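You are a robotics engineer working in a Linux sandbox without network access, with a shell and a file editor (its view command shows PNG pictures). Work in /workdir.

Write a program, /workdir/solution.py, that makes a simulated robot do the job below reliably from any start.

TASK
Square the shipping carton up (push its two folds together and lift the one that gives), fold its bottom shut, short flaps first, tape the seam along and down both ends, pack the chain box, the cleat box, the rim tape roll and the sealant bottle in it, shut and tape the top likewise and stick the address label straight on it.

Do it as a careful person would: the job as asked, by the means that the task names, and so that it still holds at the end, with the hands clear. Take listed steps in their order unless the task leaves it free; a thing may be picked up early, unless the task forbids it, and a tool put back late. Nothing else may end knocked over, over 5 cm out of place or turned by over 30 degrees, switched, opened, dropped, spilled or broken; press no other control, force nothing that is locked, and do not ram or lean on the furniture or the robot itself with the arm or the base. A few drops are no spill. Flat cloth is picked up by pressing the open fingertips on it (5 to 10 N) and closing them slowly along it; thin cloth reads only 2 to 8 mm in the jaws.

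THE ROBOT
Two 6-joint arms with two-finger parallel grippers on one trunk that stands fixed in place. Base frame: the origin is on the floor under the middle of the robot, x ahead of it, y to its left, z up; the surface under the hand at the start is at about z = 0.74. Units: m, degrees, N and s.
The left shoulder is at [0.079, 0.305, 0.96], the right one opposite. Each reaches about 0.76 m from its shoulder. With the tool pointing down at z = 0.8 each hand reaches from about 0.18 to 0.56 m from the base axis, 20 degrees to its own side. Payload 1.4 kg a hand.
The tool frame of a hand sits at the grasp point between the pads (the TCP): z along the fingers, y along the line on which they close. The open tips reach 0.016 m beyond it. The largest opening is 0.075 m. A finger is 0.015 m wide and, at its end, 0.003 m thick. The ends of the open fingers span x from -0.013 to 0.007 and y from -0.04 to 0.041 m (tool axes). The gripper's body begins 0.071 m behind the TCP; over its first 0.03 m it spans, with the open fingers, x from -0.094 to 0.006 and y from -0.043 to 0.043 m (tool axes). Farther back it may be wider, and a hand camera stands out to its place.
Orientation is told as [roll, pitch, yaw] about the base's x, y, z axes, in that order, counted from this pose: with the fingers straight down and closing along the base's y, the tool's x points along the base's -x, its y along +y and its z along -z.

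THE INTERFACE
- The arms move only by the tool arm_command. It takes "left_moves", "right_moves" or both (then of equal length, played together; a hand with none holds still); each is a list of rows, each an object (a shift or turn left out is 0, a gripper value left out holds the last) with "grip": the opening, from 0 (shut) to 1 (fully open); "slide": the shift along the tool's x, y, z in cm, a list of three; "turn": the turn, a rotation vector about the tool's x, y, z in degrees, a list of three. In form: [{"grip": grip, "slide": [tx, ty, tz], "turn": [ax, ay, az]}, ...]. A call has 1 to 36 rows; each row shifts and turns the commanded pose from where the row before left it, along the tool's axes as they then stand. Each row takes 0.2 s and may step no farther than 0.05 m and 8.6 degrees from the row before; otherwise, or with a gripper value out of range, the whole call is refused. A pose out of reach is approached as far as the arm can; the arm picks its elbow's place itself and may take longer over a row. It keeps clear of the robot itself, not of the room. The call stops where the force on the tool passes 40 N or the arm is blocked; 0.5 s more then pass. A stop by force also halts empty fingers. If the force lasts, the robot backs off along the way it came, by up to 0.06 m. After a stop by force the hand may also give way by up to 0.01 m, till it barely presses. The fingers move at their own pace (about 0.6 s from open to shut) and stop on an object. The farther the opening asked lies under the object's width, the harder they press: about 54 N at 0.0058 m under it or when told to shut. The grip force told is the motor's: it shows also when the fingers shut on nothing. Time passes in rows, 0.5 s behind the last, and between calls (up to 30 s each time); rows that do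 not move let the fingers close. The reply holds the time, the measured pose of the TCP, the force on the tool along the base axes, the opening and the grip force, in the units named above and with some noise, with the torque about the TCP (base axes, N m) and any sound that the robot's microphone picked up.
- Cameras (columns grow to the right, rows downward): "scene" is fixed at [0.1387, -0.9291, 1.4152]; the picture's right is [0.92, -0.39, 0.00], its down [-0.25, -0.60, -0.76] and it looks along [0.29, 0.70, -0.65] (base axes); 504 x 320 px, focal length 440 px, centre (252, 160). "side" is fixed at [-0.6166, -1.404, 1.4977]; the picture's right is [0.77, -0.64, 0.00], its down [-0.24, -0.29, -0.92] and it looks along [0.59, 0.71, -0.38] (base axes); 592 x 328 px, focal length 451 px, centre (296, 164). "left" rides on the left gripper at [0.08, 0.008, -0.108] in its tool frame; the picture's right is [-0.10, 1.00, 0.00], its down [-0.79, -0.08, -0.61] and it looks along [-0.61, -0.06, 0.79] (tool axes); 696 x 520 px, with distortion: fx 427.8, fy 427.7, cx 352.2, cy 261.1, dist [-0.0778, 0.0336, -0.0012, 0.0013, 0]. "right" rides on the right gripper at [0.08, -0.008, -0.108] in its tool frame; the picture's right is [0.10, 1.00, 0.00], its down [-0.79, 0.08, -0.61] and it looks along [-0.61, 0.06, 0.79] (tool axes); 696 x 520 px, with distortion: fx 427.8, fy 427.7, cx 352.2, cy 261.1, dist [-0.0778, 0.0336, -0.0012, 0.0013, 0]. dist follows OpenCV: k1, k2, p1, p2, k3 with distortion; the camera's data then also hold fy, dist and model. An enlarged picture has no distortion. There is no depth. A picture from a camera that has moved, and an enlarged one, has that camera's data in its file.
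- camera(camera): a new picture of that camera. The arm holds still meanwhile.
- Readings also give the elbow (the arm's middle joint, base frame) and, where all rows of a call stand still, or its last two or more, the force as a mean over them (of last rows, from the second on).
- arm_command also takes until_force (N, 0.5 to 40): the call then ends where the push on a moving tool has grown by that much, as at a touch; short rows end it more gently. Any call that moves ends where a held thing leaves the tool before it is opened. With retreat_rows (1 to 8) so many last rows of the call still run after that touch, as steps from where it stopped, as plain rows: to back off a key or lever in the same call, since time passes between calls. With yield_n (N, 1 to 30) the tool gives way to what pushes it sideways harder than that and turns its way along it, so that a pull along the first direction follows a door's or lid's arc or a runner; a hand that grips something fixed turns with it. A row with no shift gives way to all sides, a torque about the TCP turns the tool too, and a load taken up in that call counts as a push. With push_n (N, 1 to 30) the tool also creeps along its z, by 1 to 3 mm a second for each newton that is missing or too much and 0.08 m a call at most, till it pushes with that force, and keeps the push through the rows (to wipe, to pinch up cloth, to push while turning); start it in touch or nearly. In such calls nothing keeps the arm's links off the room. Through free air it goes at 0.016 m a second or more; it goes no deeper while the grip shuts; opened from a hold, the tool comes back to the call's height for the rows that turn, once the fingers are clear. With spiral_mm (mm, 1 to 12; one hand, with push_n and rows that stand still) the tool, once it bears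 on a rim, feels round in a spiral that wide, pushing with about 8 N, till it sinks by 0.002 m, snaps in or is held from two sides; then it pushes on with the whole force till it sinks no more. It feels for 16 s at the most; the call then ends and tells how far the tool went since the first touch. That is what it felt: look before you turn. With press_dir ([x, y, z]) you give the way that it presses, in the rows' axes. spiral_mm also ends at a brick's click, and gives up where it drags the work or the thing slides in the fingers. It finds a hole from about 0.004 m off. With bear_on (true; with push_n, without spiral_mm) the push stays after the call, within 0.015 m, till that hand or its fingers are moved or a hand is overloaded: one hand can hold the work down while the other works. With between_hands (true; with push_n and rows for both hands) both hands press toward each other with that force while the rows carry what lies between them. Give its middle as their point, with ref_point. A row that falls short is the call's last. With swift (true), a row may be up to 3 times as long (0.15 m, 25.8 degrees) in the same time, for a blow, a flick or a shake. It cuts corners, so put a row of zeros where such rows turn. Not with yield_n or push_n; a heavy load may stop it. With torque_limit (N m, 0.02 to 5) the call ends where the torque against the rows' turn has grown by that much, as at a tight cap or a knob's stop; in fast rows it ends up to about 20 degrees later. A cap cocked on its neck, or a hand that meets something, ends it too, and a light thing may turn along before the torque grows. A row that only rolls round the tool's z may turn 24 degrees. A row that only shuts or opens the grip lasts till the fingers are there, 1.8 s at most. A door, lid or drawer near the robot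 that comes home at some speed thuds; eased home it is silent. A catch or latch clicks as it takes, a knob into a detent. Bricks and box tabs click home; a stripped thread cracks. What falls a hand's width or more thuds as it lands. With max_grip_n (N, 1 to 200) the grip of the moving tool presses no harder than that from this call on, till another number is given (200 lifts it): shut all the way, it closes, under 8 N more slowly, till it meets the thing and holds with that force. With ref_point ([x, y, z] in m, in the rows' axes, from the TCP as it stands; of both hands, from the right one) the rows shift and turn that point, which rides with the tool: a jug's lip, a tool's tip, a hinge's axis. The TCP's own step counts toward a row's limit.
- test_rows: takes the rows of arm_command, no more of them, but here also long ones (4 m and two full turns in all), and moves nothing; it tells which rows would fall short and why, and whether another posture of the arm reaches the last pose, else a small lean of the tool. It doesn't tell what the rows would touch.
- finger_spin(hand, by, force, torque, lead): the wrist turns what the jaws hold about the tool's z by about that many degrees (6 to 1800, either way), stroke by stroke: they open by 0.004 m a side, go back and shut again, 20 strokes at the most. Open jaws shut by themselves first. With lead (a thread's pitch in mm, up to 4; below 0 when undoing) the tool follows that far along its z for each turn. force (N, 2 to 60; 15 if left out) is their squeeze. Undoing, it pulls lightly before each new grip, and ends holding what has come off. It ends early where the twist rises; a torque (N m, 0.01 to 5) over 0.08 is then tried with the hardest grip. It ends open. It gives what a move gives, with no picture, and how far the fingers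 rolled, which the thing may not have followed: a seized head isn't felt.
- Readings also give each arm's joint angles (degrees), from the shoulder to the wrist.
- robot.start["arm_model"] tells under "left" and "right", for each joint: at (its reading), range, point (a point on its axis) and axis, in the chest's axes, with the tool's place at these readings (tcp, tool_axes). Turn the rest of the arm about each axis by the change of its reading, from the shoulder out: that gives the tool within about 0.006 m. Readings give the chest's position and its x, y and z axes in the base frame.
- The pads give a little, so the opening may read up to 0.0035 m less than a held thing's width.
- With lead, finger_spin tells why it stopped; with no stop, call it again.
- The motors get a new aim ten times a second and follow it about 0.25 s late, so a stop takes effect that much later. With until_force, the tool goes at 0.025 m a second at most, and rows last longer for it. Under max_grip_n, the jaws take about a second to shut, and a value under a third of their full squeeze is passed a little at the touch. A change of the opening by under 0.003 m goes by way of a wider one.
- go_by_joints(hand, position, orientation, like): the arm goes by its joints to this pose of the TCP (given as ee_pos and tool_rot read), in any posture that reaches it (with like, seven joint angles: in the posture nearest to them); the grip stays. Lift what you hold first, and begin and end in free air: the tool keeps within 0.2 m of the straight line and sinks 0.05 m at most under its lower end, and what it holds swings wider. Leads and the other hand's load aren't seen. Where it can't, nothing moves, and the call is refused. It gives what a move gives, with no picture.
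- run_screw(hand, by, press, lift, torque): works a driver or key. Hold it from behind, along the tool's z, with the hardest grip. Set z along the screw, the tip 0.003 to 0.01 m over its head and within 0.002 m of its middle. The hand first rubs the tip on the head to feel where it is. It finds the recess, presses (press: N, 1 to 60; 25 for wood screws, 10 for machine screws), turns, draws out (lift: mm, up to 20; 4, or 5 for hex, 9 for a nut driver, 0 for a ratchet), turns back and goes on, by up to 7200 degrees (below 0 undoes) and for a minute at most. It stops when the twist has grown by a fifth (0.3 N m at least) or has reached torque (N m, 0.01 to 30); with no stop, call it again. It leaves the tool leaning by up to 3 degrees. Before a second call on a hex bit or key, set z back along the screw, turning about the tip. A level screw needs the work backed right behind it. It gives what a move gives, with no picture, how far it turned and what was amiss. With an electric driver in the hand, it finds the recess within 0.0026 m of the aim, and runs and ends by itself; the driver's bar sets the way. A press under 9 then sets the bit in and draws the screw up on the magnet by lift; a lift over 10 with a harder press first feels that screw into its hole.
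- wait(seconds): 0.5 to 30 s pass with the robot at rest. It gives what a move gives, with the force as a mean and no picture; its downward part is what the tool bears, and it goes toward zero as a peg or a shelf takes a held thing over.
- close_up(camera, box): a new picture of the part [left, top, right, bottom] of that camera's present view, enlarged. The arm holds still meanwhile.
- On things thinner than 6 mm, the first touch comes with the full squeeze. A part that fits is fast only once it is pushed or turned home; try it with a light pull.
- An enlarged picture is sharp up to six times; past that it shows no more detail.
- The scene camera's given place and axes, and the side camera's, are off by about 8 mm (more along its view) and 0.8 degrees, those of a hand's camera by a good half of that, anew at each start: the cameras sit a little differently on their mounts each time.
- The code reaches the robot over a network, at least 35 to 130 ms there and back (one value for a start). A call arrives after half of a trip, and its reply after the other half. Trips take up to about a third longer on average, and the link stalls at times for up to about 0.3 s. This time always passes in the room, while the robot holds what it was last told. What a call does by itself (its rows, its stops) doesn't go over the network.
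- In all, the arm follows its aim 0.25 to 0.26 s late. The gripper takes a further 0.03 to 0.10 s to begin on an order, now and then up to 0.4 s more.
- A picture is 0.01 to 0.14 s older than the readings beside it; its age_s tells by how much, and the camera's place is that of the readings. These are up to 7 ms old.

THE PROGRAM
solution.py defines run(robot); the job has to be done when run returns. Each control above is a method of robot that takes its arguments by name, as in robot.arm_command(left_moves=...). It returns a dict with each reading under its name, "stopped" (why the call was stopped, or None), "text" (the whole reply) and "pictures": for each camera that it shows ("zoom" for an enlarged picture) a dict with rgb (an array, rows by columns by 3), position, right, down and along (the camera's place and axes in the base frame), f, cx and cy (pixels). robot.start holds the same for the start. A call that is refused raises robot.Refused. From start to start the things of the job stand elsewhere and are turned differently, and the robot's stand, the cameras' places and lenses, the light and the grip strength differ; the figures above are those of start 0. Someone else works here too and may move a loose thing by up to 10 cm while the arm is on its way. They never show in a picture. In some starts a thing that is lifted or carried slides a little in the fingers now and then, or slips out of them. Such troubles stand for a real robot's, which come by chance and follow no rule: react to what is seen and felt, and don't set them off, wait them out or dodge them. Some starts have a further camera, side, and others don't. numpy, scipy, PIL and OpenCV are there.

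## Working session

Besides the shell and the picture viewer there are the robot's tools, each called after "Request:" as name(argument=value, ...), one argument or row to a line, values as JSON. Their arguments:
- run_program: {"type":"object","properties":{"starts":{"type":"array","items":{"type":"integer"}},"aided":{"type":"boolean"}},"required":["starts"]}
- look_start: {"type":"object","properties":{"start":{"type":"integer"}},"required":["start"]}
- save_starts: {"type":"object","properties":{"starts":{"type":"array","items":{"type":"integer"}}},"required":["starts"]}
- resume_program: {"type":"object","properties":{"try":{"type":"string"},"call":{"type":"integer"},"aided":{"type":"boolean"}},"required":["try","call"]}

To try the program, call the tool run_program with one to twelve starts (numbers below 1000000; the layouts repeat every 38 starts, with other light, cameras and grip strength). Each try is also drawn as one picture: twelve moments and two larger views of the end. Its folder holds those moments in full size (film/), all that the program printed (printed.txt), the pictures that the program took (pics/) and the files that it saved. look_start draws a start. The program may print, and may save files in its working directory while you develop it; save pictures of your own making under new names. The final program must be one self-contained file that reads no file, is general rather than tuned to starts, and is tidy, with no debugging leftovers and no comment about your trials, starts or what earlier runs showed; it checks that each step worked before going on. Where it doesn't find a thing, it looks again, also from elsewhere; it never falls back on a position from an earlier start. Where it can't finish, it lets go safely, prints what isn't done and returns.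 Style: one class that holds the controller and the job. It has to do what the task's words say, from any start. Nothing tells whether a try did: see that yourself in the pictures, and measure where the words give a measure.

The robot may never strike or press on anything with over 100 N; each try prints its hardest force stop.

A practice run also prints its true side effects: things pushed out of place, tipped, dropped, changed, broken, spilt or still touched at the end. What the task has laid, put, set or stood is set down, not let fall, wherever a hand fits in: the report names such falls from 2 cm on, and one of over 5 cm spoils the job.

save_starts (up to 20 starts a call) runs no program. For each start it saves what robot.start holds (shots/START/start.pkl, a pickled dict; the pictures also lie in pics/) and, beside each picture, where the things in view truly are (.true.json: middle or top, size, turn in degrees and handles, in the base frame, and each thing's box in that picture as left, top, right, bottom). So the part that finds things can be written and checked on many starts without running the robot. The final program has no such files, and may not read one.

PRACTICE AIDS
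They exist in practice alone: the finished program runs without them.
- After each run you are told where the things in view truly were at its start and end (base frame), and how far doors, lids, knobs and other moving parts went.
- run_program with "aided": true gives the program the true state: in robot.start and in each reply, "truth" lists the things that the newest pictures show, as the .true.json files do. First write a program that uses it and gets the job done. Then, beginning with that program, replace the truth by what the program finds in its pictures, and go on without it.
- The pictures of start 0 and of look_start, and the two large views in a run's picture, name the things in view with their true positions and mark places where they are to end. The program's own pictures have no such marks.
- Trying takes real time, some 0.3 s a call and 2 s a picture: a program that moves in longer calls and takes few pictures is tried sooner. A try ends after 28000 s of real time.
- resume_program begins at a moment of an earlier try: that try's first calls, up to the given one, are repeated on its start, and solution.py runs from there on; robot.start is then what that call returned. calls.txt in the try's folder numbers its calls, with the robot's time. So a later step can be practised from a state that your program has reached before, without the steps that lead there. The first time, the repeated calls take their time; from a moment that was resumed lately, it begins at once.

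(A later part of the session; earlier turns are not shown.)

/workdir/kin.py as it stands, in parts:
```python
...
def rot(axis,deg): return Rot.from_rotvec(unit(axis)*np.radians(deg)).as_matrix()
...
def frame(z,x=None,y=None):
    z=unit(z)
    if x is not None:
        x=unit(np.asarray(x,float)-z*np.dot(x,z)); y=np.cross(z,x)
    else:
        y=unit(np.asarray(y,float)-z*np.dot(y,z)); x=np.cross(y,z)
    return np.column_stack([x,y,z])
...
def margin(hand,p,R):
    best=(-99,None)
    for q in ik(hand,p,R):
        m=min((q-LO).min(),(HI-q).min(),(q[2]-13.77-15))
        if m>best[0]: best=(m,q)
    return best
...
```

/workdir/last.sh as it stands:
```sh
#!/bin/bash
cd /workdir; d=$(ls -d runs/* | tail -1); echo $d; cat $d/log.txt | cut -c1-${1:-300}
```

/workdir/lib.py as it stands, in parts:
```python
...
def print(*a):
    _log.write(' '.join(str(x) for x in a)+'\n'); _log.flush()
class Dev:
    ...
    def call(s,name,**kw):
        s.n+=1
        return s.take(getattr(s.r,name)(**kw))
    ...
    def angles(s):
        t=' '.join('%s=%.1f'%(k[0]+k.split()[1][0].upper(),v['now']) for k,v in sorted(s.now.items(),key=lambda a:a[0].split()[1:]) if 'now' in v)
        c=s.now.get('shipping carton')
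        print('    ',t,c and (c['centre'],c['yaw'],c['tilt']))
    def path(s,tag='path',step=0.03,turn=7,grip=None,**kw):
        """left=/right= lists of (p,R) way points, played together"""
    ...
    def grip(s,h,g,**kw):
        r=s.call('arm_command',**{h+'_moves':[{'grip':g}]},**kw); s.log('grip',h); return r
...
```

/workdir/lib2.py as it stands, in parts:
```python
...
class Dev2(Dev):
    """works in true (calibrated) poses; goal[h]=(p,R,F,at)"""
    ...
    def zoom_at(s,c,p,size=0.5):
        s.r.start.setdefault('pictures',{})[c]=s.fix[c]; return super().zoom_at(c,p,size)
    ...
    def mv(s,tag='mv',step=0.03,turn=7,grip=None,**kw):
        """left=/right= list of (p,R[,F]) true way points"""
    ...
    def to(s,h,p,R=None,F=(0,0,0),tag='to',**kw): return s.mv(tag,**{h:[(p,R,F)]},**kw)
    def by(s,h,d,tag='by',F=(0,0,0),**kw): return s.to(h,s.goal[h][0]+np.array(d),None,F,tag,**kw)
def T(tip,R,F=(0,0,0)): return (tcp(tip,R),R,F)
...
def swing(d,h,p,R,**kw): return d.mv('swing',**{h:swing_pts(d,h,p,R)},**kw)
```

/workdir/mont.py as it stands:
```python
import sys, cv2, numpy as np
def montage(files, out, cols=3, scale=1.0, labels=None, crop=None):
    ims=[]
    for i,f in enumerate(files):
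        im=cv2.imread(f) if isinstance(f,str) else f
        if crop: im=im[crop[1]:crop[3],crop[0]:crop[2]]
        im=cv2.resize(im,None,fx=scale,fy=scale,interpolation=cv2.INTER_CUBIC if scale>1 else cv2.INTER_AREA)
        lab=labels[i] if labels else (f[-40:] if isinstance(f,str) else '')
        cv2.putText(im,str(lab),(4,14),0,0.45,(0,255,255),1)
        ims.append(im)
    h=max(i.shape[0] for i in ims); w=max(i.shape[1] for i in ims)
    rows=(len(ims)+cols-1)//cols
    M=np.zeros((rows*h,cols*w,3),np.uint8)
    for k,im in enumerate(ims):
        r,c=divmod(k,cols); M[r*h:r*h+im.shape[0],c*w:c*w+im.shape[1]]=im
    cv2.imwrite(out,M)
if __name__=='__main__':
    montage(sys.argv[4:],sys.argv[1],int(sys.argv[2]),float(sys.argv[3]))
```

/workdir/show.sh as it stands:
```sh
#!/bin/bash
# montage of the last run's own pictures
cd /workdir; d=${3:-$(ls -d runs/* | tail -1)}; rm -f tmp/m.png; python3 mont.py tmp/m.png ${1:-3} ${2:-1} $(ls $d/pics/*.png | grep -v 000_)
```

View /workdir/tmp/m.png

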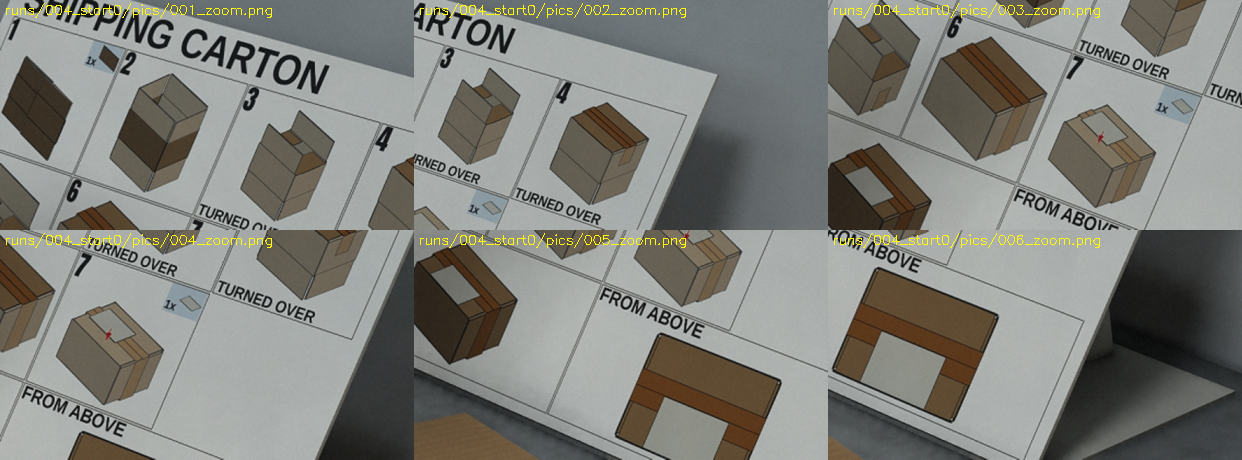

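```bash
cd /workdir; cat > solution.py <<'EOF'
import sys; sys.path.insert(0,'/workdir')
from lib2 import *
from lib import print
def RP(p): return frame([np.cos(np.radians(p)),0,-np.sin(np.radians(p))],x=[0,-1,0])
def run(robot):
    d=Dev2(robot,37,'021_start37')
    x,y=.523,-.150-.0136
    g=np.array([x-.053-.05,y,.891])
    d.by('right',[-.05,-.05,.06])
    swing(d,'right',g-RP(30)[:,2]*.07,RP(30),grip={'right':.8})
    d.to('right',g,step=.01); d.zoom_at('side',[.45,y,0.86],0.6)
    d.grip('right',0); d.angles()
    # pivot: tip of front top flap
    for th,px,pit in ((15,.64,35),(30,.58,45),(45,.48,55),(55,.39,62),(65,.35,68),(78,.35,74),(90,.35,78)):
        Q=rot(Y,th); hinge=np.array([px,y,.7405])+Q@np.array([-.181,0,.149])
        R=RP(pit); d.to('right',hinge-R[:,2]*.05,R,step=.015); d.angles()
        if th in (30,55,78,90): d.zoom_at('side',[.45,y,0.86],0.6)
    d.grip('right',.5); d.by('right',-R[:,2]*.06); d.angles(); d.zoom_at('side',[.45,y,0.86],0.6)
    for k,v in d.now.items(): print(k,{a:b for a,b in v.items() if a not in('name','box')})
EOF
```

```text
(no output)
```

Request:
resume_program(
  try="021_start37",
  call=26,
  aided=true,
)

```text
start 37: the program ran to its end; ended at 63 s after 19 calls; force stops 0; side effects: none; picture: runs/024_start37/film.png
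truly, at the start (base frame, m): shipping carton middle [0.515, -0.165, 0.742], turned -90.0 degrees; chain box middle [0.539, 0.225, 0.754], turned -13.0 degrees; shipping carton inside top [0.468, -0.165, 0.818], turned -90.0 degrees; cleat box middle [0.376, 0.013, 0.753], turned -174.0 degrees; rim tape roll middle [0.598, -0.029, 0.753], turned -8.0 degrees; sealant bottle middle [0.329, 0.147, 0.777], turned -115.0 degrees; address label middle [0.59, 0.11, 0.815], turned -90.0 degrees; shipping carton front bottom flap middle [0.424, -0.165, 0.742], turned to 0.0 degrees (shut 90.0, open 0.0); shipping carton left bottom flap middle [0.428, -0.135, 0.748], turned to 0.0 degrees (shut 90.0, open 0.0); shipping carton back bottom flap middle [0.424, -0.315, 0.751], turned to 0.0 degrees (shut 90.0, open 0.0); shipping carton right bottom flap middle [0.428, -0.345, 0.744], turned to -0.0 degrees (shut 90.0, open 0.0); shipping carton left wall middle [0.515, -0.135, 0.748], turned to 2.0 degrees (shut 90.0, open 0.0); shipping carton back wall middle [0.515, -0.315, 0.751], turned to 178.0 degrees (shut 90.0, open 0.0); shipping carton right wall middle [0.515, -0.345, 0.744], turned to 2.0 degrees (shut 90.0, open 0.0); pad pin middle [0.465, 0.348, 0.766], turned 14.0 degrees; shipping carton left top flap middle [0.602, -0.135, 0.748], turned to 0.0 degrees (shut 90.0, open 0.0)
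truly, at the end (base frame, m): shipping carton middle [0.35, -0.154, 0.869], turned -89.0 degrees; chain box middle [0.539, 0.225, 0.754], turned -13.0 degrees; shipping carton inside top [0.426, -0.152, 0.916], turned -89.0 degrees; cleat box middle [0.376, 0.013, 0.753], turned -174.0 degrees; rim tape roll middle [0.6, 0.01, 0.753], turned -5.0 degrees; sealant bottle middle [0.329, 0.147, 0.777], turned -115.0 degrees; address label middle [0.59, 0.11, 0.815], turned -90.0 degrees; shipping carton back bottom flap middle [0.503, -0.161, 0.96], turned to 0.4 degrees (shut 90.0, open 0.0); shipping carton right bottom flap middle [0.429, -0.265, 0.956], turned to -0.0 degrees (shut 90.0, open 0.0); shipping carton front bottom flap middle [0.35, -0.154, 0.96], turned to 1.0 degrees (shut 90.0, open 0.0); shipping carton left bottom flap middle [0.424, -0.051, 0.956], turned to 0.0 degrees (shut 90.0, open 0.0); shipping carton back wall middle [0.503, -0.161, 0.869], turned to 94.2 degrees (shut 90.0, open 0.0); shipping carton right wall middle [0.429, -0.265, 0.869], turned to 85.8 degrees (shut 90.0, open 0.0); shipping carton left wall middle [0.424, -0.051, 0.869], turned to 85.8 degrees (shut 90.0, open 0.0); pad pin middle [0.465, 0.348, 0.766], turned 14.0 degrees; transport wedge middle [0.535, 0.344, 0.779], turned -90.0 degrees
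truly, parts that move: shipping carton front bottom flap turns from 90 (shut) to 0 (open) degrees: 0 at the start, 0 to 1 on the way, 1 at the end; shipping carton left bottom flap turns from 90 (shut) to 0 (open) degrees: 0 at the start, 0 to 0 on the way, 0 at the end; shipping carton back bottom flap turns from 90 (shut) to 0 (open) degrees: 0 at the start, -22.3 to 6.2 on the way, 0.4 at the end; shipping carton right bottom flap turns from 90 (shut) to 0 (open) degrees: -0 at the start, -0 to -0 on the way, -0 at the end; shipping carton left wall turns from 90 (shut) to 0 (open) degrees: 2 at the start, 2 to 87.8 on the way, 85.8 at the end; shipping carton back wall turns from 90 (shut) to 0 (open) degrees: 178 at the start, 92.2 to 178 on the way, 94.2 at the end; shipping carton right wall turns from 90 (shut) to 0 (open) degrees: 2 at the start, 2 to 87.8 on the way, 85.8 at the end; shipping carton left top flap turns from 90 (shut) to 0 (open) degrees: 0 at the start, 0 to 0.9 on the way, 0.9 at the end
```

```bash
cd /workdir; ./last.sh 260; ./show.sh 3 0.7
```

```text
runs/024_start37
resumed 38.2 41.8
[1 43s] by | r [ 0.465 -0.297  0.99 ] e[ 0  0 -2] a0 F[0 0 1] w0
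[2 49s] swing | r [ 0.374 -0.162  0.916] e[ 1 -1 -2] a1 F[-2  0  1] w60
[3 51s] to | r [ 0.433 -0.162  0.883] e[-1 -1  0] a0 F[1 0 0] w60
[5 52s] grip | r [ 0.445 -0.157  0.903] e[11  3 20] a5 F[-3  0 -5] w3
     bB=-22.3 rB=-0.0 lB=0.0 fB=1.0 bT=0.0 rT=-0.0 lT=0.9 bW=95.2 rW=84.8 lW=84.8 ([0.513, -0.154, 0.743], -96.0, 1)
[6 54s] to | r [ 0.478 -0.159  0.953] e[2 2 2] a2 F[-1  0 -1] w3
     bB=-15.1 rB=-0.0 lB=0.0 fB=1.0 bT=0.0 rT=-0.0 bW=96.3 rW=83.7 lW=83.7 ([0.496, -0.151, 0.78], -95.0, 18)
[7 55s] to | r [ 0.474 -0.159  0.983] e[ 0  1 -1] a1 F[-2  0  0] w3
     bB=-12.0 rB=-0.0 lB=0.0 fB=1.0 bT=0.0 rT=-0.0 bW=96.9 rW=83.1 lW=83.1 ([0.449, -0.152, 0.811], -93.0, 32)
[9 56s] to | r [ 0.438 -0.161  0.998] e[ 0  0 -4] a0 F[-2  0  1] w3
     bB=-10.9 rB=-0.0 lB=0.0 fB=1.0 bT=0.0 rT=-0.0 bW=97.0 rW=83.0 lW=83.0 ([0.38, -0.154, 0.834], -93.0, 43)
[10 57s] to | r [ 0.395 -0.16   1.002] e[ 3  1 -2] a0 F[-2  0  2] w3
     bB=-10.7 rB=-0.0 lB=0.0 fB=1.0 bT=0.0 rT=-0.0 bW=97.0 rW=83.0 lW=83.0 ([0.317, -0.154, 0.845], -93.0, 50)
[12 58s] to | r [ 0.398 -0.158  1.001] e[2 3 2] a1 F[-1 -1 -1] w3
     bB=-10.7 rB=-0.0 lB=0.0 fB=1.0 bT=0.0 rT=-0.0 bW=97.1 rW=82.9 lW=82.9 ([0.307, -0.15, 0.852], -92.0, 55)
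[13 60s] to | r [ 0.454 -0.157  0.988] e[5 4 7] a2 F[-1 -1 -2] w3
     bB=-2.6 rB=-0.0 lB=0.0 fB=1.0 bT=0.0 rT=-0.0 bW=94.7 rW=85.3 lW=85.3 ([0.332, -0.15, 0.865], -92.0, 69)
[15 61s] to | r [ 0.5   -0.155  0.965] e[ 8  6 10] a4 F[-1 -1 -2] w3
     bB=6.2 rB=-0.0 lB=0.0 fB=1.0 bT=0.0 rT=-0.0 bW=92.2 rW=87.8 lW=87.8 ([0.358, -0.153, 0.871], -92.0, 81)
[17 62s] grip | r [ 0.495 -0.158  0.958] e[4 3 3] a1 F[-1 -1 -1] w38
[18 63s] by | r [ 0.479 -0.161  1.015] e[0 0 1] a0 F[0 0 0] w38
     bB=0.4 rB=-0.0 fB=1.0 lB=0.0 bT=0.0 bW=94.2 rW=85.8 lW=85.8 ([0.35, -0.154, 0.869], -89.0, 90)
shipping carton {'centre': [0.35, -0.154, 0.869], 'size': [0.21, 0.106, 0.004], 'yaw': -89.0, 'tilt': 90, 'foot_top_z': [0.816, 0.922]}
chain box {'centre': [0.539, 0.225, 0.754], 'size': [0.105, 0.05, 0.028], 'yaw': -13.0, 'tilt': 0, 'foot_top_z': [0.74, 0.768]}
inside {'top': [0.426, -0.152, 0.916], 'size': [0.198, 0.138], 'yaw': -89.0}
cleat box {'centre': [0.376, 0.013, 0.753], 'size': [0.07, 0.045, 0.026], 'yaw': -174.0, 'tilt': 0, 'foot_top_z': [0.74, 0.766]}
rim tape roll {'centre': [0.6, 0.01, 0.753], 'size': [0.056, 0.056, 0.027], 'yaw': -5.0, 'tilt': 0, 'foot_top_z': [0.74, 0.767]}
sealant bottle {'centre': [0.329, 0.147, 0.777], 'size': [0.036, 0.036, 0.074], 'yaw': -115.0, 'tilt': 0, 'foot_top_z': [0.74, 0.814]}
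address label {'centre': [0.59, 0.11, 0.815], 'size': [0.076, 0.114, 0.0], 'yaw': -90.0, 'tilt': 0, 'foot_top_z': [0.814, 0.816]}
back bottom flap {'centre': [0.503, -0.161, 0.96], 'handles': [[0.504, -0.195, 0.99]], 'moves': 'turns', 'axis': [0.02, -1.0, 0.0], 'pivot': [0.503, -0.161, 0.922], 'now': 0.4, 'shut_open': [90.0, 0.0]}
right bottom flap {'centre': [0.429, -0.265, 0.956], 'handles': [[0.405, -0.263, 0.986]], 'moves': 'turns', 'axis': [-1.0, 0.05, 0.0], 'pivot': [0.429, -0.265, 0.918], 'now': -0.0, 'shut_open': [90.0, 0.0]}
front bottom flap {'centre': [0.35, -0.154, 0.96], 'handles': [[0.35, -0.12, 0.99]], 'moves': 'turns', 'axis': [-0.02, 1.0, 0.0], 'pivot': [0.35, -0.154, 0.922], 'now': 1.0, 'shut_open': [90.0, 0.0]}
left bottom flap {'centre': [0.424, -0.051, 0.956], 'handles': [[0.448, -0.052, 0.986]], 'moves': 'turns', 'axis': [1.0, -0.05, 0.0], 'pivot': [0.424, -0.051, 0.918], 'now': 0.0, 'shut_open': [90.0, 0.0]}
back wall {'centre': [0.503, -0.161, 0.869], 'moves': 'turns', 'axis': [0.0, 0.0, 1.0], 'pivot': [0.504, -0.266, 0.869], 'now': 94.2, 'shut_open': [90.0, 0.0]}
right wall {'centre': [0.429, -0.265, 0.869], 'moves': 'turns', 'axis': [0.0, 0.0, 1.0], 'pivot': [0.354, -0.259, 0.869], 'now': 85.8, 'shut_open': [90.0, 0.0]}
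left wall {'centre': [0.424, -0.051, 0.869], 'moves': 'turns', 'axis': [0.0, 0.0, 1.0], 'pivot': [0.499, -0.057, 0.869], 'now': 85.8, 'shut_open': [90.0, 0.0]}
transport wedge {'centre': [0.535, 0.344, 0.779], 'size': [0.005, 0.036, 0.055], 'yaw': -90.0, 'tilt': 2, 'foot_top_z': [0.752, 0.807]}
back top flap {'centre': [0.503, -0.161, 0.778], 'handles': [[0.503, -0.161, 0.748]], 'moves': 'turns', 'axis': [-0.02, 1.0, 0.0], 'pivot': [0.503, -0.161, 0.816], 'now': 0.0, 'shut_open': [90.0, 0.0]}
```

View /workdir/tmp/m.png

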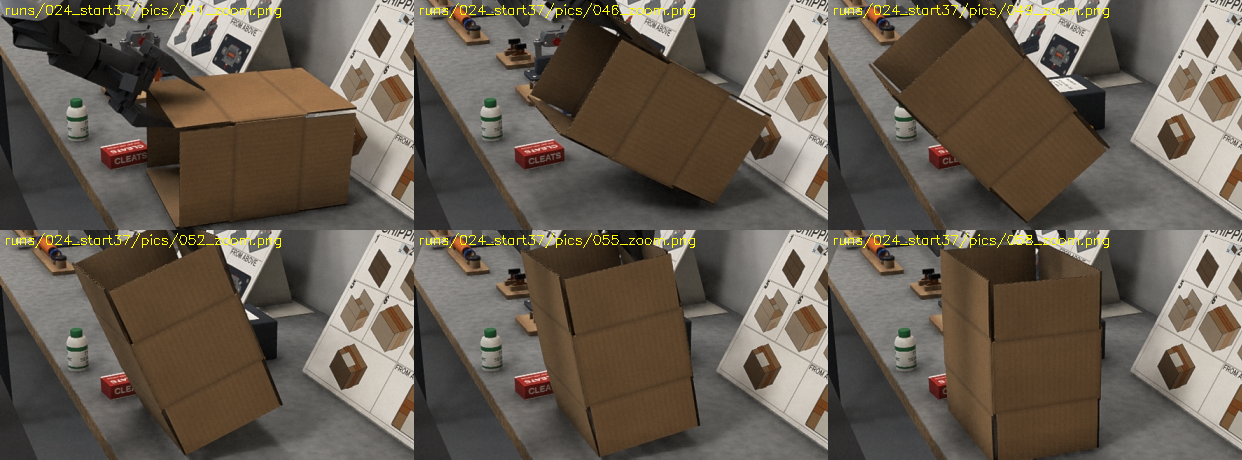

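```bash
cd /workdir
cat > tmp/t5.py <<'EOF'
import sys; sys.path.insert(0,'/workdir')
from kin import *
TIP=np.array([-0.003,0,0.016])
for h,s in (('left',1),('right',-1)):
  for z in ([.3,-.5*s,-.8],[.1,-.5*s,-.85],[0,-.55*s,-.83]):
    for x in ([0,s,0],[0,-s,0]):
      R=frame(z,x=x); o=[]
      for tip in ([.426,-.157+s*.12,.975],[.426,-.157+s*.05,.92],[.426,-.157+s*.065,.88]):
        m,q=margin(h,np.array(tip)-R@TIP,R); o.append((round(m),None if q is None else np.round(q).astype(int).tolist()))
      print(h,z,x,o)
EOF
python3 tmp/t5.py
```

```text
left [0.3, -0.5, -0.8] [0, 1, 0] [(47, [43, 22, 82, 41, 80, -50]), (47, [49, 35, 76, 34, 84, -45]), (58, [48, 34, 86, 24, 83, -46])]
left [0.3, -0.5, -0.8] [0, -1, 0] [(-4, [33, 16, 99, 32, 75, 122]), (-11, [41, 28, 95, 22, 80, 129]), (-10, [40, 30, 103, 13, 79, 128])]
left [0.1, -0.5, -0.85] [0, 1, 0] [(28, [39, 33, 62, 60, 71, -48]), (26, [45, 45, 55, 53, 74, -42]), (40, [44, 43, 68, 43, 73, -44])]
left [0.1, -0.5, -0.85] [0, -1, 0] [(-5, [31, 24, 84, 49, 68, 123]), (-13, [39, 35, 81, 39, 71, 131]), (-12, [37, 36, 89, 31, 70, 130])]
left [0, -0.55, -0.83] [0, 1, 0] [(22, [36, 37, 55, 66, 64, -48]), (20, [43, 49, 48, 58, 66, -42]), (34, [42, 46, 63, 47, 66, -43])]
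left [0, -0.55, -0.83] [0, -1, 0] [(-6, [29, 28, 80, 54, 61, 124]), (-14, [37, 38, 77, 43, 64, 132]), (-12, [35, 39, 86, 35, 63, 130])]
right [0.3, 0.5, -0.8] [0, -1, 0] [(21, [-6, 3, 104, 57, 58, -97]), (35, [7, 3, 117, 36, 62, -83]), (32, [4, 6, 123, 28, 61, -86])]
right [0.3, 0.5, -0.8] [0, 1, 0] [(31, [-18, 12, 102, 57, 55, 69]), (35, [-6, 10, 117, 36, 58, 83]), (38, [-9, 15, 121, 28, 57, 80])]
right [0.1, 0.5, -0.85] [0, -1, 0] [(13, [-6, 15, 86, 75, 59, -96]), (32, [6, 15, 100, 56, 61, -83]), (32, [4, 17, 106, 48, 60, -86])]
right [0.1, 0.5, -0.85] [0, 1, 0] [(13, [-17, 22, 87, 75, 59, 71]), (34, [-6, 19, 103, 54, 59, 84]), (37, [-8, 24, 107, 48, 59, 81])]
right [0, 0.55, -0.83] [0, -1, 0] [(3, [-7, 23, 76, 85, 57, -98]), (23, [4, 21, 92, 65, 57, -85]), (30, [2, 23, 98, 58, 56, -88])]
right [0, 0.55, -0.83] [0, 1, 0] [(4, [-17, 28, 79, 84, 58, 70]), (25, [-7, 25, 96, 63, 57, 82]), (31, [-9, 29, 99, 57, 57, 79])]
```

```bash
cd /workdir; cat > solution.py <<'EOF'
import sys; sys.path.insert(0,'/workdir')
from lib2 import *
from lib import print
def run(robot):
    d=Dev2(robot,37,'024_start37')
    c=np.array([.426,-.158,.918]); S={'left':1,'right':-1}
    R={h:frame([.15,-.55*s,-.82],x=[0,s,0]) for h,s in S.items()}
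    def P(h,a,r=.06,out=.002,f=0):
        s=S[h]; a=np.radians(a); e=np.array([0,-s*np.sin(a),np.cos(a)]); n=np.array([0,s*np.cos(a),np.sin(a)])
        return T(c+[0,s*.1055,0]+e*r+n*out,R[h],-n*f)
    d.by('right',[0,-.1,.02],grip={'right':0})
    for h in S:
        p,Q,_=P(h,0,out=.04); swing(d,h,p+[0,0,.02],Q,grip={h:0})
    d.mv(**{h:[P(h,0,out=.012)] for h in S},step=.01); d.zoom_at('side',c,0.6)
    for a in (0,15,30,50,70,90,110,130,145):
        d.mv(str(a),**{h:[P(h,a,f=min(3,a/10))] for h in S},step=.007); d.angles()
        if a in (50,90,145): d.zoom_at('side',c,0.6)
    for a in (120,100,80,60):
        d.mv(str(a),**{h:[P(h,a,out=.01)] for h in S},step=.007); d.angles()
    d.mv(**{h:[(d.goal[h][0]+[0,S[h]*.1,.06],None)] for h in S}); d.angles()
    d.zoom_at('side',c,0.6)
EOF
```

```text
(no output)
```

Request:
resume_program(
  try="024_start37",
  call=45,
  aided=true,
)

```text
start 37: the program ran to its end; ended at 92 s after 23 calls; force stops 0; side effects: none; picture: runs/025_start37/film.png
truly, at the start (base frame, m): shipping carton middle [0.515, -0.165, 0.742], turned -90.0 degrees; chain box middle [0.539, 0.225, 0.754], turned -13.0 degrees; shipping carton inside top [0.468, -0.165, 0.818], turned -90.0 degrees; cleat box middle [0.376, 0.013, 0.753], turned -174.0 degrees; rim tape roll middle [0.598, -0.029, 0.753], turned -8.0 degrees; sealant bottle middle [0.329, 0.147, 0.777], turned -115.0 degrees; address label middle [0.59, 0.11, 0.815], turned -90.0 degrees; shipping carton front bottom flap middle [0.424, -0.165, 0.742], turned to 0.0 degrees (shut 90.0, open 0.0); shipping carton left bottom flap middle [0.428, -0.135, 0.748], turned to 0.0 degrees (shut 90.0, open 0.0); shipping carton back bottom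 flap middle [0.424, -0.315, 0.751], turned to 0.0 degrees (shut 90.0, open 0.0); shipping carton right bottom flap middle [0.428, -0.345, 0.744], turned to -0.0 degrees (shut 90.0, open 0.0); shipping carton left wall middle [0.515, -0.135, 0.748], turned to 2.0 degrees (shut 90.0, open 0.0); shipping carton back wall middle [0.515, -0.315, 0.751], turned to 178.0 degrees (shut 90.0, open 0.0); shipping carton right wall middle [0.515, -0.345, 0.744], turned to 2.0 degrees (shut 90.0, open 0.0); pad pin middle [0.465, 0.348, 0.766], turned 14.0 degrees; shipping carton left top flap middle [0.602, -0.135, 0.748], turned to 0.0 degrees (shut 90.0, open 0.0)
truly, at the end (base frame, m): shipping carton middle [0.352, -0.157, 0.869], turned -89.0 degrees; chain box middle [0.539, 0.225, 0.754], turned -13.0 degrees; shipping carton inside top [0.428, -0.156, 0.916], turned -89.0 degrees; cleat box middle [0.376, 0.013, 0.753], turned -174.0 degrees; rim tape roll middle [0.6, 0.01, 0.753], turned -5.0 degrees; sealant bottle middle [0.329, 0.147, 0.777], turned -115.0 degrees; address label middle [0.59, 0.11, 0.815], turned -90.0 degrees; shipping carton left bottom flap middle [0.426, -0.089, 0.927], turned to 76.7 degrees (shut 90.0, open 0.0); shipping carton right bottom flap middle [0.431, -0.229, 0.927], turned to 76.2 degrees (shut 90.0, open 0.0); shipping carton left wall middle [0.427, -0.052, 0.869], turned to 87.4 degrees (shut 90.0, open 0.0); shipping carton right wall middle [0.43, -0.266, 0.869], turned to 87.4 degrees (shut 90.0, open 0.0); shipping carton front bottom flap middle [0.351, -0.157, 0.96], turned to -1.5 degrees (shut 90.0, open 0.0); shipping carton back bottom flap middle [0.507, -0.161, 0.96], turned to -2.8 degrees (shut 90.0, open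 0.0); shipping carton back wall middle [0.505, -0.161, 0.869], turned to 92.6 degrees (shut 90.0, open 0.0); shipping carton left top flap middle [0.427, -0.053, 0.782], turned to 0.8 degrees (shut 90.0, open 0.0); shipping carton right top flap middle [0.43, -0.266, 0.782], turned to -0.0 degrees (shut 90.0, open 0.0)
truly, parts that move: shipping carton front bottom flap turns from 90 (shut) to 0 (open) degrees: 0 at the start, -1.9 to 1 on the way, -1.5 at the end; shipping carton left bottom flap turns from 90 (shut) to 0 (open) degrees: 0 at the start, 0 to 143.5 on the way, 76.7 at the end; shipping carton back bottom flap turns from 90 (shut) to 0 (open) degrees: 0 at the start, -22.3 to 6.2 on the way, -2.8 at the end; shipping carton right bottom flap turns from 90 (shut) to 0 (open) degrees: -0 at the start, -0 to 142.2 on the way, 76.2 at the end; shipping carton left wall turns from 90 (shut) to 0 (open) degrees: 2 at the start, 2 to 87.8 on the way, 87.4 at the end; shipping carton back wall turns from 90 (shut) to 0 (open) degrees: 178 at the start, 92.2 to 178 on the way, 92.6 at the end; shipping carton right wall turns from 90 (shut) to 0 (open) degrees: 2 at the start, 2 to 87.8 on the way, 87.4 at the end; shipping carton left top flap turns from 90 (shut) to 0 (open) degrees: 0 at the start, 0 to 0.9 on the way, 0.8 at the end
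```

```bash
cd /workdir; ./last.sh 260; ./show.sh 3 0.7
```

```text
runs/025_start37
resumed 62.9 63.0
[1 64s] by | r [ 0.481 -0.262  1.032] e[ 1 -2 -1] a0 F[0 0 1] w0
[2 70s] swing | l [ 0.426 -0.012  0.997] e[ 0  1 -1] a0 F[0 0 0] w0
[3 73s] swing | r [ 0.427 -0.304  0.997] e[ 1 -1 -1] a1 F[1 0 0] w0
[4 74s] mv | l [ 0.425 -0.038  0.977] e[-1  3 -1] a0 F[0 0 0] w0 | r [ 0.426 -0.275  0.977] e[ 0  0 -1] a0 F[0 0 1] w0
[6 75s] 0 | l [ 0.424 -0.047  0.978] e[-2  3  0] a0 F[0 0 0] w0 | r [ 0.427 -0.268  0.977] e[ 1 -3 -1] a0 F[0 0 0] w0
     rB=1.1 lB=1.4 fB=1.0 bB=0.4 rT=-0.0 lT=0.9 rW=85.8 lW=85.8 bW=94.2 ([0.35, -0.154, 0.869], -89.0, 90)
[7 76s] 15 | l [ 0.426 -0.057  0.974] e[ 0  9 -3] a2 F[ 0 -3 -1] w0 | r [ 0.427 -0.256  0.975] e[ 1 -6 -1] a1 F[ 0  2 -1] w0
     lB=9.7 rB=10.5 fB=1.0 bB=0.4 lT=0.9 rT=-0.0 lW=85.7 rW=85.7 bW=94.3 ([0.35, -0.154, 0.869], -89.0, 90)
[8 78s] 30 | l [ 0.426 -0.064  0.966] e[ 0 16 -5] a3 F[ 1 -7 -2] w0 | r [ 0.427 -0.242  0.97 ] e[ 1 -7 -1] a2 F[ 0  4 -2] w0
     lB=18.1 rB=23.6 fB=1.0 bB=0.4 lT=0.9 rT=-0.0 lW=85.7 rW=85.7 bW=94.3 ([0.35, -0.154, 0.869], -89.0, 90)
[9 79s] 50 | l [ 0.425 -0.082  0.956] e[-1 15 -2] a3 F[ 1 -5 -3] w0 | r [ 0.428 -0.225  0.959] e[ 2 -6  1] a1 F[ 0  4 -3] w0
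     lB=40.4 rB=43.9 fB=-0.4 bB=-0.7 lT=0.9 rT=-0.0 lW=85.7 rW=85.7 bW=94.3 ([0.35, -0.154, 0.869], -89.0, 90)
[11 80s] 70 | l [ 0.426 -0.095  0.943] e[ 0 14  2] a2 F[ 2 -6 -5] w0 | r [ 0.43  -0.215  0.945] e[ 4 -7  4] a2 F[ 1  3 -5] w0
     lB=59.5 rB=62.0 fB=-1.9 bB=-2.3 lT=0.9 rT=-0.0 lW=86.0 rW=86.0 bW=94.0 ([0.352, -0.155, 0.869], -89.0, 90)
[12 81s] 90 | l [ 0.429 -0.102  0.924] e[ 3 10  4] a2 F[ 0 -3 -5] w0 | r [ 0.431 -0.21   0.926] e[ 5 -7  6] a2 F[ 0  2 -6] w0
     lB=89.9 rB=87.1 fB=-1.5 bB=-2.8 lT=0.9 rT=-0.0 lW=87.4 rW=87.4 bW=92.6 ([0.354, -0.157, 0.869], -89.0, 90)
[14 83s] 110 | l [ 0.433 -0.113  0.907] e[ 7 -3  8] a2 F[-1  2 -4] w0 | r [ 0.431 -0.21   0.902] e[ 5 -3  3] a1 F[-1  0 -4] w0
     rB=113.5 lB=108.1 fB=-1.5 bB=-2.8 rT=-0.0 lT=0.9 rW=87.4 lW=87.4 bW=92.6 ([0.353, -0.157, 0.869], -89.0, 90)
[15 84s] 130 | l [ 0.428 -0.104  0.879] e[ 2 -4 -2] a1 F[-2  4  0] w0 | r [ 0.429 -0.216  0.882] e[3 0 1] a1 F[ 0 -2 -2] w0
     lB=135.3 rB=134.0 fB=-1.5 bB=-2.8 lT=0.9 rT=-0.0 lW=87.4 rW=87.4 bW=92.6 ([0.353, -0.157, 0.869], -89.0, 90)
[16 85s] 145 | l [ 0.429 -0.097  0.873] e[ 3 -8  3] a2 F[-1  5  0] w0 | r [ 0.429 -0.223  0.877] e[3 4 7] a1 F[ 1 -2 -4] w0
     lB=143.5 rB=142.2 fB=-1.5 bB=-2.8 lT=0.9 rT=-0.0 lW=87.4 rW=87.4 bW=92.6 ([0.353, -0.157, 0.869], -89.0, 90)
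[18 87s] 120 | l [ 0.428 -0.114  0.904] e[ 2 -5  8] a2 F[-1  1 -1] w0 | r [ 0.428 -0.203  0.899] e[2 4 2] a1 F[-1 -1  0] w0
     lB=110.4 rB=116.0 fB=-1.5 bB=-2.8 rT=-0.0 lT=0.9 rW=87.4 lW=87.4 bW=92.6 ([0.352, -0.157, 0.869], -89.0, 90)
[19 88s] 100 | l [ 0.427 -0.115  0.921] e[ 1 -2  4] a1 F[-1  1  0] w0 | r [ 0.427 -0.201  0.918] e[1 2 1] a0 F[0 0 0] w0
     lB=93.3 rB=96.8 fB=-1.5 bB=-2.8 rT=-0.0 lT=0.8 rW=87.4 lW=87.4 bW=92.6 ([0.352, -0.157, 0.869], -89.0, 90)
[20 89s] 80 | l [ 0.425 -0.11   0.934] e[-1 -1 -4] a0 F[-1  1  1] w0 | r [ 0.424 -0.204  0.936] e[-2  3 -2] a1 F[ 0 -1  1] w0
     lB=80.0 rB=78.1 fB=-1.5 bB=-2.8 lT=0.8 rT=-0.0 lW=87.4 rW=87.4 bW=92.6 ([0.352, -0.157, 0.869], -89.0, 90)
[21 91s] 60 | l [ 0.424 -0.1    0.95 ] e[-2  0 -6] a1 F[-1  1  2] w0 | r [ 0.425 -0.216  0.956] e[-1  1 -1] a0 F[0 0 1] w0
     lB=76.7 rB=76.2 fB=-1.5 bB=-2.8 lT=0.8 rT=-0.0 lW=87.4 rW=87.4 bW=92.6 ([0.352, -0.157, 0.869], -89.0, 90)
[22 92s] mv | l [ 0.427 -0.002  1.016] e[ 1 -2  0] a0 F[0 0 0] w0 | r [ 0.423 -0.315  1.016] e[-3  2  0] a0 F[0 0 0] w0
     lB=76.7 rB=76.2 fB=-1.5 bB=-2.8 lT=0.8 rT=-0.0 lW=87.4 rW=87.4 bW=92.6 ([0.352, -0.157, 0.869], -89.0, 90)
```

View /workdir/tmp/m.png

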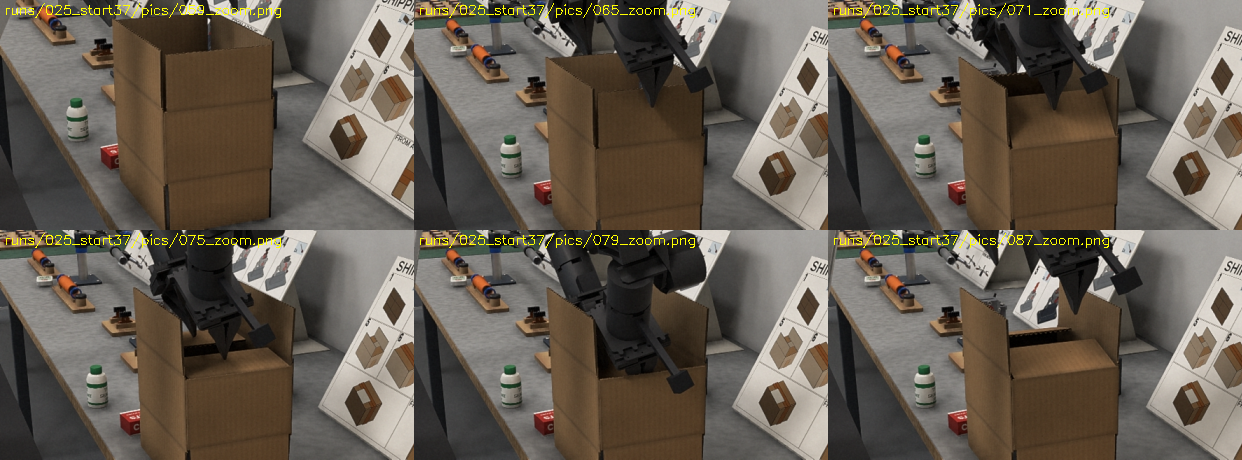

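```bash
cd /workdir
cat > tmp/t5.py <<'EOF'
import sys; sys.path.insert(0,'/workdir')
from kin import *
TIP=np.array([-0.003,0,0.016])
for h,s in (('left',1),('right',-1)):
  for z in ([.3,-.5*s,-.8],[.0,-.55*s,-.83],[-.1,-.6*s,-.8]):
    for x in ([0,s,0],[-1,0,0]):
      R=frame(z,x=x); o=[]
      for tip in ([.428+s*.095,-.158,.985],[.428+s*.02,-.158,.924]):
        m,q=margin(h,np.array(tip)-R@TIP,R); o.append((round(m),None if q is None else np.round(q).astype(int).tolist()))
      print(h,z,x,o)
EOF
python3 tmp/t5.py
```

```text
left [0.3, -0.5, -0.8] [0, 1, 0] [(-99, None), (20, [51, 50, 49, 45, 85, -43])]
left [0.3, -0.5, -0.8] [-1, 0, 0] [(-99, None), (22, [44, 50, 51, 44, 81, 52])]
left [0.0, -0.55, -0.83] [0, 1, 0] [(-99, None), (-99, None)]
left [0.0, -0.55, -0.83] [-1, 0, 0] [(-99, None), (-99, None)]
left [-0.1, -0.6, -0.8] [0, 1, 0] [(-99, None), (-99, None)]
left [-0.1, -0.6, -0.8] [-1, 0, 0] [(-99, None), (-99, None)]
right [0.3, 0.5, -0.8] [0, -1, 0] [(41, [22, -18, 121, 47, 69, -68]), (45, [17, 0, 119, 32, 67, -73])]
right [0.3, 0.5, -0.8] [-1, 0, 0] [(40, [10, -9, 116, 48, 63, 21]), (53, [7, 9, 111, 35, 63, 19])]
right [0.0, 0.55, -0.83] [0, -1, 0] [(20, [15, 0, 102, 68, 58, -72]), (29, [12, 17, 96, 59, 57, -75])]
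right [0.0, 0.55, -0.83] [-1, 0, 0] [(19, [7, 8, 98, 69, 57, 9]), (26, [6, 27, 88, 62, 57, 7])]
right [-0.1, 0.6, -0.8] [0, -1, 0] [(13, [13, 6, 97, 75, 53, -74]), (20, [10, 23, 88, 68, 53, -77])]
right [-0.1, 0.6, -0.8] [-1, 0, 0] [(13, [6, 14, 93, 75, 53, 3]), (18, [5, 33, 80, 70, 53, 2])]
```

```bash
cd /workdir; cat > solution.py <<'EOF'
import sys; sys.path.insert(0,'/workdir')
from lib2 import *
from lib import print
def run(robot):
    d=Dev2(robot,37,'025_start37')
    c=np.array([.428,-.159,.922]); S={'left':-1,'right':1}
    R={'left':frame([.1,-.6,-.8],x=[0,1,0]),'right':frame([0,.6,-.8],x=[0,-1,0])}
    def P(h,a,r=.055,out=.004,f=0):
        s=S[h]; a=np.radians(a); e=np.array([-s*np.sin(a),0,np.cos(a)]); n=np.array([s*np.cos(a),0,np.sin(a)])
        return T(c+[s*.0765,-s*.003,0]+e*r+n*out,R[h],-n*f)
    d.mv(**{h:[(P(h,0,out=.025)[0]+[0,0,.04],R[h])] for h in S})
    d.mv(**{h:[P(h,0,out=.02)] for h in S},step=.01); d.zoom_at('side',c,0.6)
    for a in (0,15,30,50,70,90):
        d.mv(str(a),**{h:[P(h,a,f=min(6,a/5))] for h in S},step=.007); d.angles()
        if a in (50,90): d.zoom_at('side',c,0.6)
    for f in (10,15,6):
        d.mv(str(f),**{h:[P(h,90,f=f)] for h in S},step=.007); d.angles()
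    d.call('wait',seconds=20)
    for a in (70,50,30,10):
        d.mv(str(a),**{h:[P(h,a,out=.006)] for h in S},step=.007); d.angles()
    d.call('wait',seconds=20);d.angles()
    d.zoom_at('side',c,0.6)
EOF
```

```text
(no output)
```

Request:
resume_program(
  try="025_start37",
  call=68,
  aided=true,
)

```text
start 37: the program crashed; ended at 92 s after 0 calls; force stops 0; side effects: none; picture: runs/026_start37/film.png
truly, at the start (base frame, m): shipping carton middle [0.515, -0.165, 0.742], turned -90.0 degrees; chain box middle [0.539, 0.225, 0.754], turned -13.0 degrees; shipping carton inside top [0.468, -0.165, 0.818], turned -90.0 degrees; cleat box middle [0.376, 0.013, 0.753], turned -174.0 degrees; rim tape roll middle [0.598, -0.029, 0.753], turned -8.0 degrees; sealant bottle middle [0.329, 0.147, 0.777], turned -115.0 degrees; address label middle [0.59, 0.11, 0.815], turned -90.0 degrees; shipping carton front bottom flap middle [0.424, -0.165, 0.742], turned to 0.0 degrees (shut 90.0, open 0.0); shipping carton left bottom flap middle [0.428, -0.135, 0.748], turned to 0.0 degrees (shut 90.0, open 0.0); shipping carton back bottom flap middle [0.424, -0.315, 0.751], turned to 0.0 degrees (shut 90.0, open 0.0); shipping carton right bottom flap middle [0.428, -0.345, 0.744], turned to -0.0 degrees (shut 90.0, open 0.0); shipping carton left wall middle [0.515, -0.135, 0.748], turned to 2.0 degrees (shut 90.0, open 0.0); shipping carton back wall middle [0.515, -0.315, 0.751], turned to 178.0 degrees (shut 90.0, open 0.0); shipping carton right wall middle [0.515, -0.345, 0.744], turned to 2.0 degrees (shut 90.0, open 0.0); pad pin middle [0.465, 0.348, 0.766], turned 14.0 degrees; shipping carton left top flap middle [0.602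, -0.135, 0.748], turned to 0.0 degrees (shut 90.0, open 0.0)
truly, at the end (base frame, m): shipping carton middle [0.352, -0.157, 0.869], turned -89.0 degrees; chain box middle [0.539, 0.225, 0.754], turned -13.0 degrees; shipping carton inside top [0.428, -0.156, 0.916], turned -89.0 degrees; cleat box middle [0.376, 0.013, 0.753], turned -174.0 degrees; rim tape roll middle [0.6, 0.01, 0.753], turned -5.0 degrees; sealant bottle middle [0.329, 0.147, 0.777], turned -115.0 degrees; address label middle [0.59, 0.11, 0.815], turned -90.0 degrees; shipping carton left bottom flap middle [0.426, -0.089, 0.927], turned to 76.7 degrees (shut 90.0, open 0.0); shipping carton right bottom flap middle [0.431, -0.229, 0.927], turned to 76.2 degrees (shut 90.0, open 0.0); shipping carton left wall middle [0.427, -0.052, 0.869], turned to 87.4 degrees (shut 90.0, open 0.0); shipping carton right wall middle [0.43, -0.266, 0.869], turned to 87.4 degrees (shut 90.0, open 0.0); shipping carton front bottom flap middle [0.351, -0.157, 0.96], turned to -1.5 degrees (shut 90.0, open 0.0); shipping carton back bottom flap middle [0.507, -0.161, 0.96], turned to -2.8 degrees (shut 90.0, open 0.0); shipping carton back wall middle [0.505, -0.161, 0.869], turned to 92.6 degrees (shut 90.0, open 0.0); shipping carton left top flap middle [0.427, -0.053, 0.782], turned to 0.8 degrees (shut 90.0, open 0.0); shipping carton right top flap middle [0.43, -0.266, 0.782], turned to -0.0 degrees (shut 90.0, open 0.0)
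truly, parts that move: shipping carton front bottom flap turns from 90 (shut) to 0 (open) degrees: 0 at the start, -1.9 to 1 on the way, -1.5 at the end; shipping carton left bottom flap turns from 90 (shut) to 0 (open) degrees: 0 at the start, 0 to 143.5 on the way, 76.7 at the end; shipping carton back bottom flap turns from 90 (shut) to 0 (open) degrees: 0 at the start, -2.8 to 0.4 on the way, -2.8 at the end; shipping carton right bottom flap turns from 90 (shut) to 0 (open) degrees: -0 at the start, -0 to 142.2 on the way, 76.2 at the end; shipping carton left wall turns from 90 (shut) to 0 (open) degrees: 2 at the start, 2 to 87.4 on the way, 87.4 at the end; shipping carton back wall turns from 90 (shut) to 0 (open) degrees: 178 at the start, 92.6 to 178 on the way, 92.6 at the end; shipping carton right wall turns from 90 (shut) to 0 (open) degrees: 2 at the start, 2 to 87.4 on the way, 87.4 at the end; shipping carton left top flap turns from 90 (shut) to 0 (open) degrees: 0 at the start, 0 to 0.9 on the way, 0.8 at the end
Traceback (most recent call last):
  File "solution.py", line 11, in run
    d.mv(**{h:[(P(h,0,out=.025)[0]+[0,0,.04],R[h])] for h in S})
    ~~~~^^^^^^^^^^^^^^^^^^^^^^^^^^^^^^^^^^^^^^^^^^^^^^^^^^^^^^^^
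  File "/workdir/lib2.py", line 68, in mv
    a=i/m; out[h].append(chain(h,s.qcmd(h,cur[h][0]+(tgt[h][0]-cur[h][0])*a,cur[h][1]@Rot.from_rotvec(rv*a).as_matrix(),cur[h][2]*(1-a)+tgt[h][2]*a))[2:])
                                 ~~~~~~^^^^^^^^^^^^^^^^^^^^^^^^^^^^^^^^^^^^^^^^^^^^^^^^^^^^^^^^^^^^^^^^^^^^^^^^^^^^^^^^^^^^^^^^^^^^^^^^^^^^^^^^^^^^^
  File "/workdir/lib2.py", line 32, in qcmd
    if q is None: raise RuntimeError(f'unreachable {h} {p}')
                  ^^^^^^^^^^^^^^^^^^^^^^^^^^^^^^^^^^^^^^^^^^
RuntimeError: unreachable right [ 0.5295 -0.174   1.028 ]
```

```bash
cd /workdir; ./last.sh 260; ./show.sh 2 0.7
```

```text
runs/026_start37
resumed 92.2 92.3
!! limit right [ -1.  30.  56.  87.  53. -90.]
!! limit right [  2.  36.  46.  90.  53. -87.]
!! limit right [  5.  46.  29.  97.  53. -83.]
```

View /workdir/tmp/m.png

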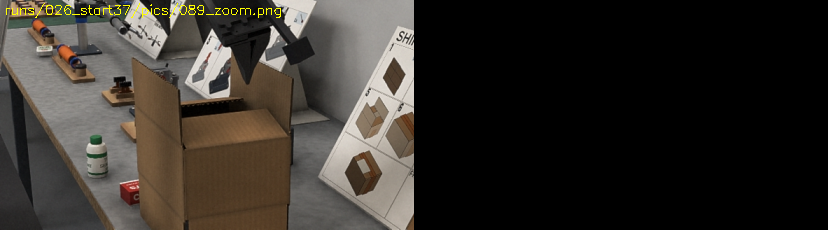

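```bash
cd /workdir; python3 - <<'EOF'
s=open('solution.py').read()
s=s.replace("frame([0,.6,-.8],x=[0,-1,0])","frame([.2,.65,-.75],x=[0,-1,0])")
s=s.replace("    d.mv(**{h:[(P(h,0,out=.025)[0]+[0,0,.04],R[h])] for h in S})\n","    d.mv(**{h:[(P(h,0,out=.025)[0]+[0,-S[h]*.14,.02],R[h])] for h in S})\n")
open('solution.py','w').write(s)
EOF
```

```text
(no output)
```

Request:
resume_program(
  try="025_start37",
  call=68,
  aided=true,
)

```text
start 37: the program ran to its end; ended at 160 s after 21 calls; force stops 0; side effects: none; picture: runs/027_start37/film.png
truly, at the start (base frame, m): shipping carton middle [0.515, -0.165, 0.742], turned -90.0 degrees; chain box middle [0.539, 0.225, 0.754], turned -13.0 degrees; shipping carton inside top [0.468, -0.165, 0.818], turned -90.0 degrees; cleat box middle [0.376, 0.013, 0.753], turned -174.0 degrees; rim tape roll middle [0.598, -0.029, 0.753], turned -8.0 degrees; sealant bottle middle [0.329, 0.147, 0.777], turned -115.0 degrees; address label middle [0.59, 0.11, 0.815], turned -90.0 degrees; shipping carton front bottom flap middle [0.424, -0.165, 0.742], turned to 0.0 degrees (shut 90.0, open 0.0); shipping carton left bottom flap middle [0.428, -0.135, 0.748], turned to 0.0 degrees (shut 90.0, open 0.0); shipping carton back bottom flap middle [0.424, -0.315, 0.751], turned to 0.0 degrees (shut 90.0, open 0.0); shipping carton right bottom flap middle [0.428, -0.345, 0.744], turned to -0.0 degrees (shut 90.0, open 0.0); shipping carton left wall middle [0.515, -0.135, 0.748], turned to 2.0 degrees (shut 90.0, open 0.0); shipping carton back wall middle [0.515, -0.315, 0.751], turned to 178.0 degrees (shut 90.0, open 0.0); shipping carton right wall middle [0.515, -0.345, 0.744], turned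 to 2.0 degrees (shut 90.0, open 0.0); pad pin middle [0.465, 0.348, 0.766], turned 14.0 degrees; shipping carton left top flap middle [0.602, -0.135, 0.748], turned to 0.0 degrees (shut 90.0, open 0.0)
truly, at the end (base frame, m): shipping carton middle [0.391, -0.157, 0.869], turned -95.0 degrees; chain box middle [0.539, 0.225, 0.754], turned -13.0 degrees; shipping carton inside top [0.467, -0.164, 0.916], turned -95.0 degrees; cleat box middle [0.376, 0.013, 0.753], turned -174.0 degrees; sealant bottle middle [0.329, 0.147, 0.777], turned -115.0 degrees; shipping carton front bottom flap middle [0.39, -0.157, 0.96], turned to -1.2 degrees (shut 90.0, open 0.0); shipping carton back bottom flap middle [0.543, -0.177, 0.96], turned to 1.2 degrees (shut 90.0, open 0.0); shipping carton right bottom flap middle [0.462, -0.236, 0.927], turned to 76.1 degrees (shut 90.0, open 0.0); shipping carton left bottom flap middle [0.472, -0.097, 0.927], turned to 76.5 degrees (shut 90.0, open 0.0); shipping carton back wall middle [0.543, -0.177, 0.869], turned to 92.4 degrees (shut 90.0, open 0.0); shipping carton right wall middle [0.458, -0.273, 0.869], turned to 87.6 degrees (shut 90.0, open 0.0); shipping carton left wall middle [0.477, -0.06, 0.869], turned to 87.6 degrees (shut 90.0, open 0.0); shipping carton front top flap middle [0.391, -0.157, 0.778], turned to -0.5 degrees (shut 90.0, open 0.0); shipping carton back top flap middle [0.542, -0.177, 0.778], turned to 1.5 degrees (shut 90.0, open 0.0); shipping carton right top flap middle [0.458, -0.273, 0.782], turned to -0.0 degrees (shut 90.0, open 0.0); shipping carton left top flap middle [0.477, -0.061, 0.782], turned to 0.8 degrees (shut 90.0, open 0.0)
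truly, parts that move: shipping carton front bottom flap turns from 90 (shut) to 0 (open) degrees: 0 at the start, -1.5 to 12.5 on the way, -1.2 at the end; shipping carton left bottom flap turns from 90 (shut) to 0 (open) degrees: 0 at the start, 0 to 77 on the way, 76.5 at the end; shipping carton back bottom flap turns from 90 (shut) to 0 (open) degrees: 0 at the start, -2.8 to 12.3 on the way, 1.2 at the end; shipping carton right bottom flap turns from 90 (shut) to 0 (open) degrees: -0 at the start, -0 to 76.9 on the way, 76.1 at the end; shipping carton left wall turns from 90 (shut) to 0 (open) degrees: 2 at the start, 2 to 90 on the way, 87.6 at the end; shipping carton back wall turns from 90 (shut) to 0 (open) degrees: 178 at the start, 90 to 178 on the way, 92.4 at the end; shipping carton right wall turns from 90 (shut) to 0 (open) degrees: 2 at the start, 2 to 90 on the way, 87.6 at the end; shipping carton left top flap turns from 90 (shut) to 0 (open) degrees: 0 at the start, 0 to 0.8 on the way, 0.8 at the end
```

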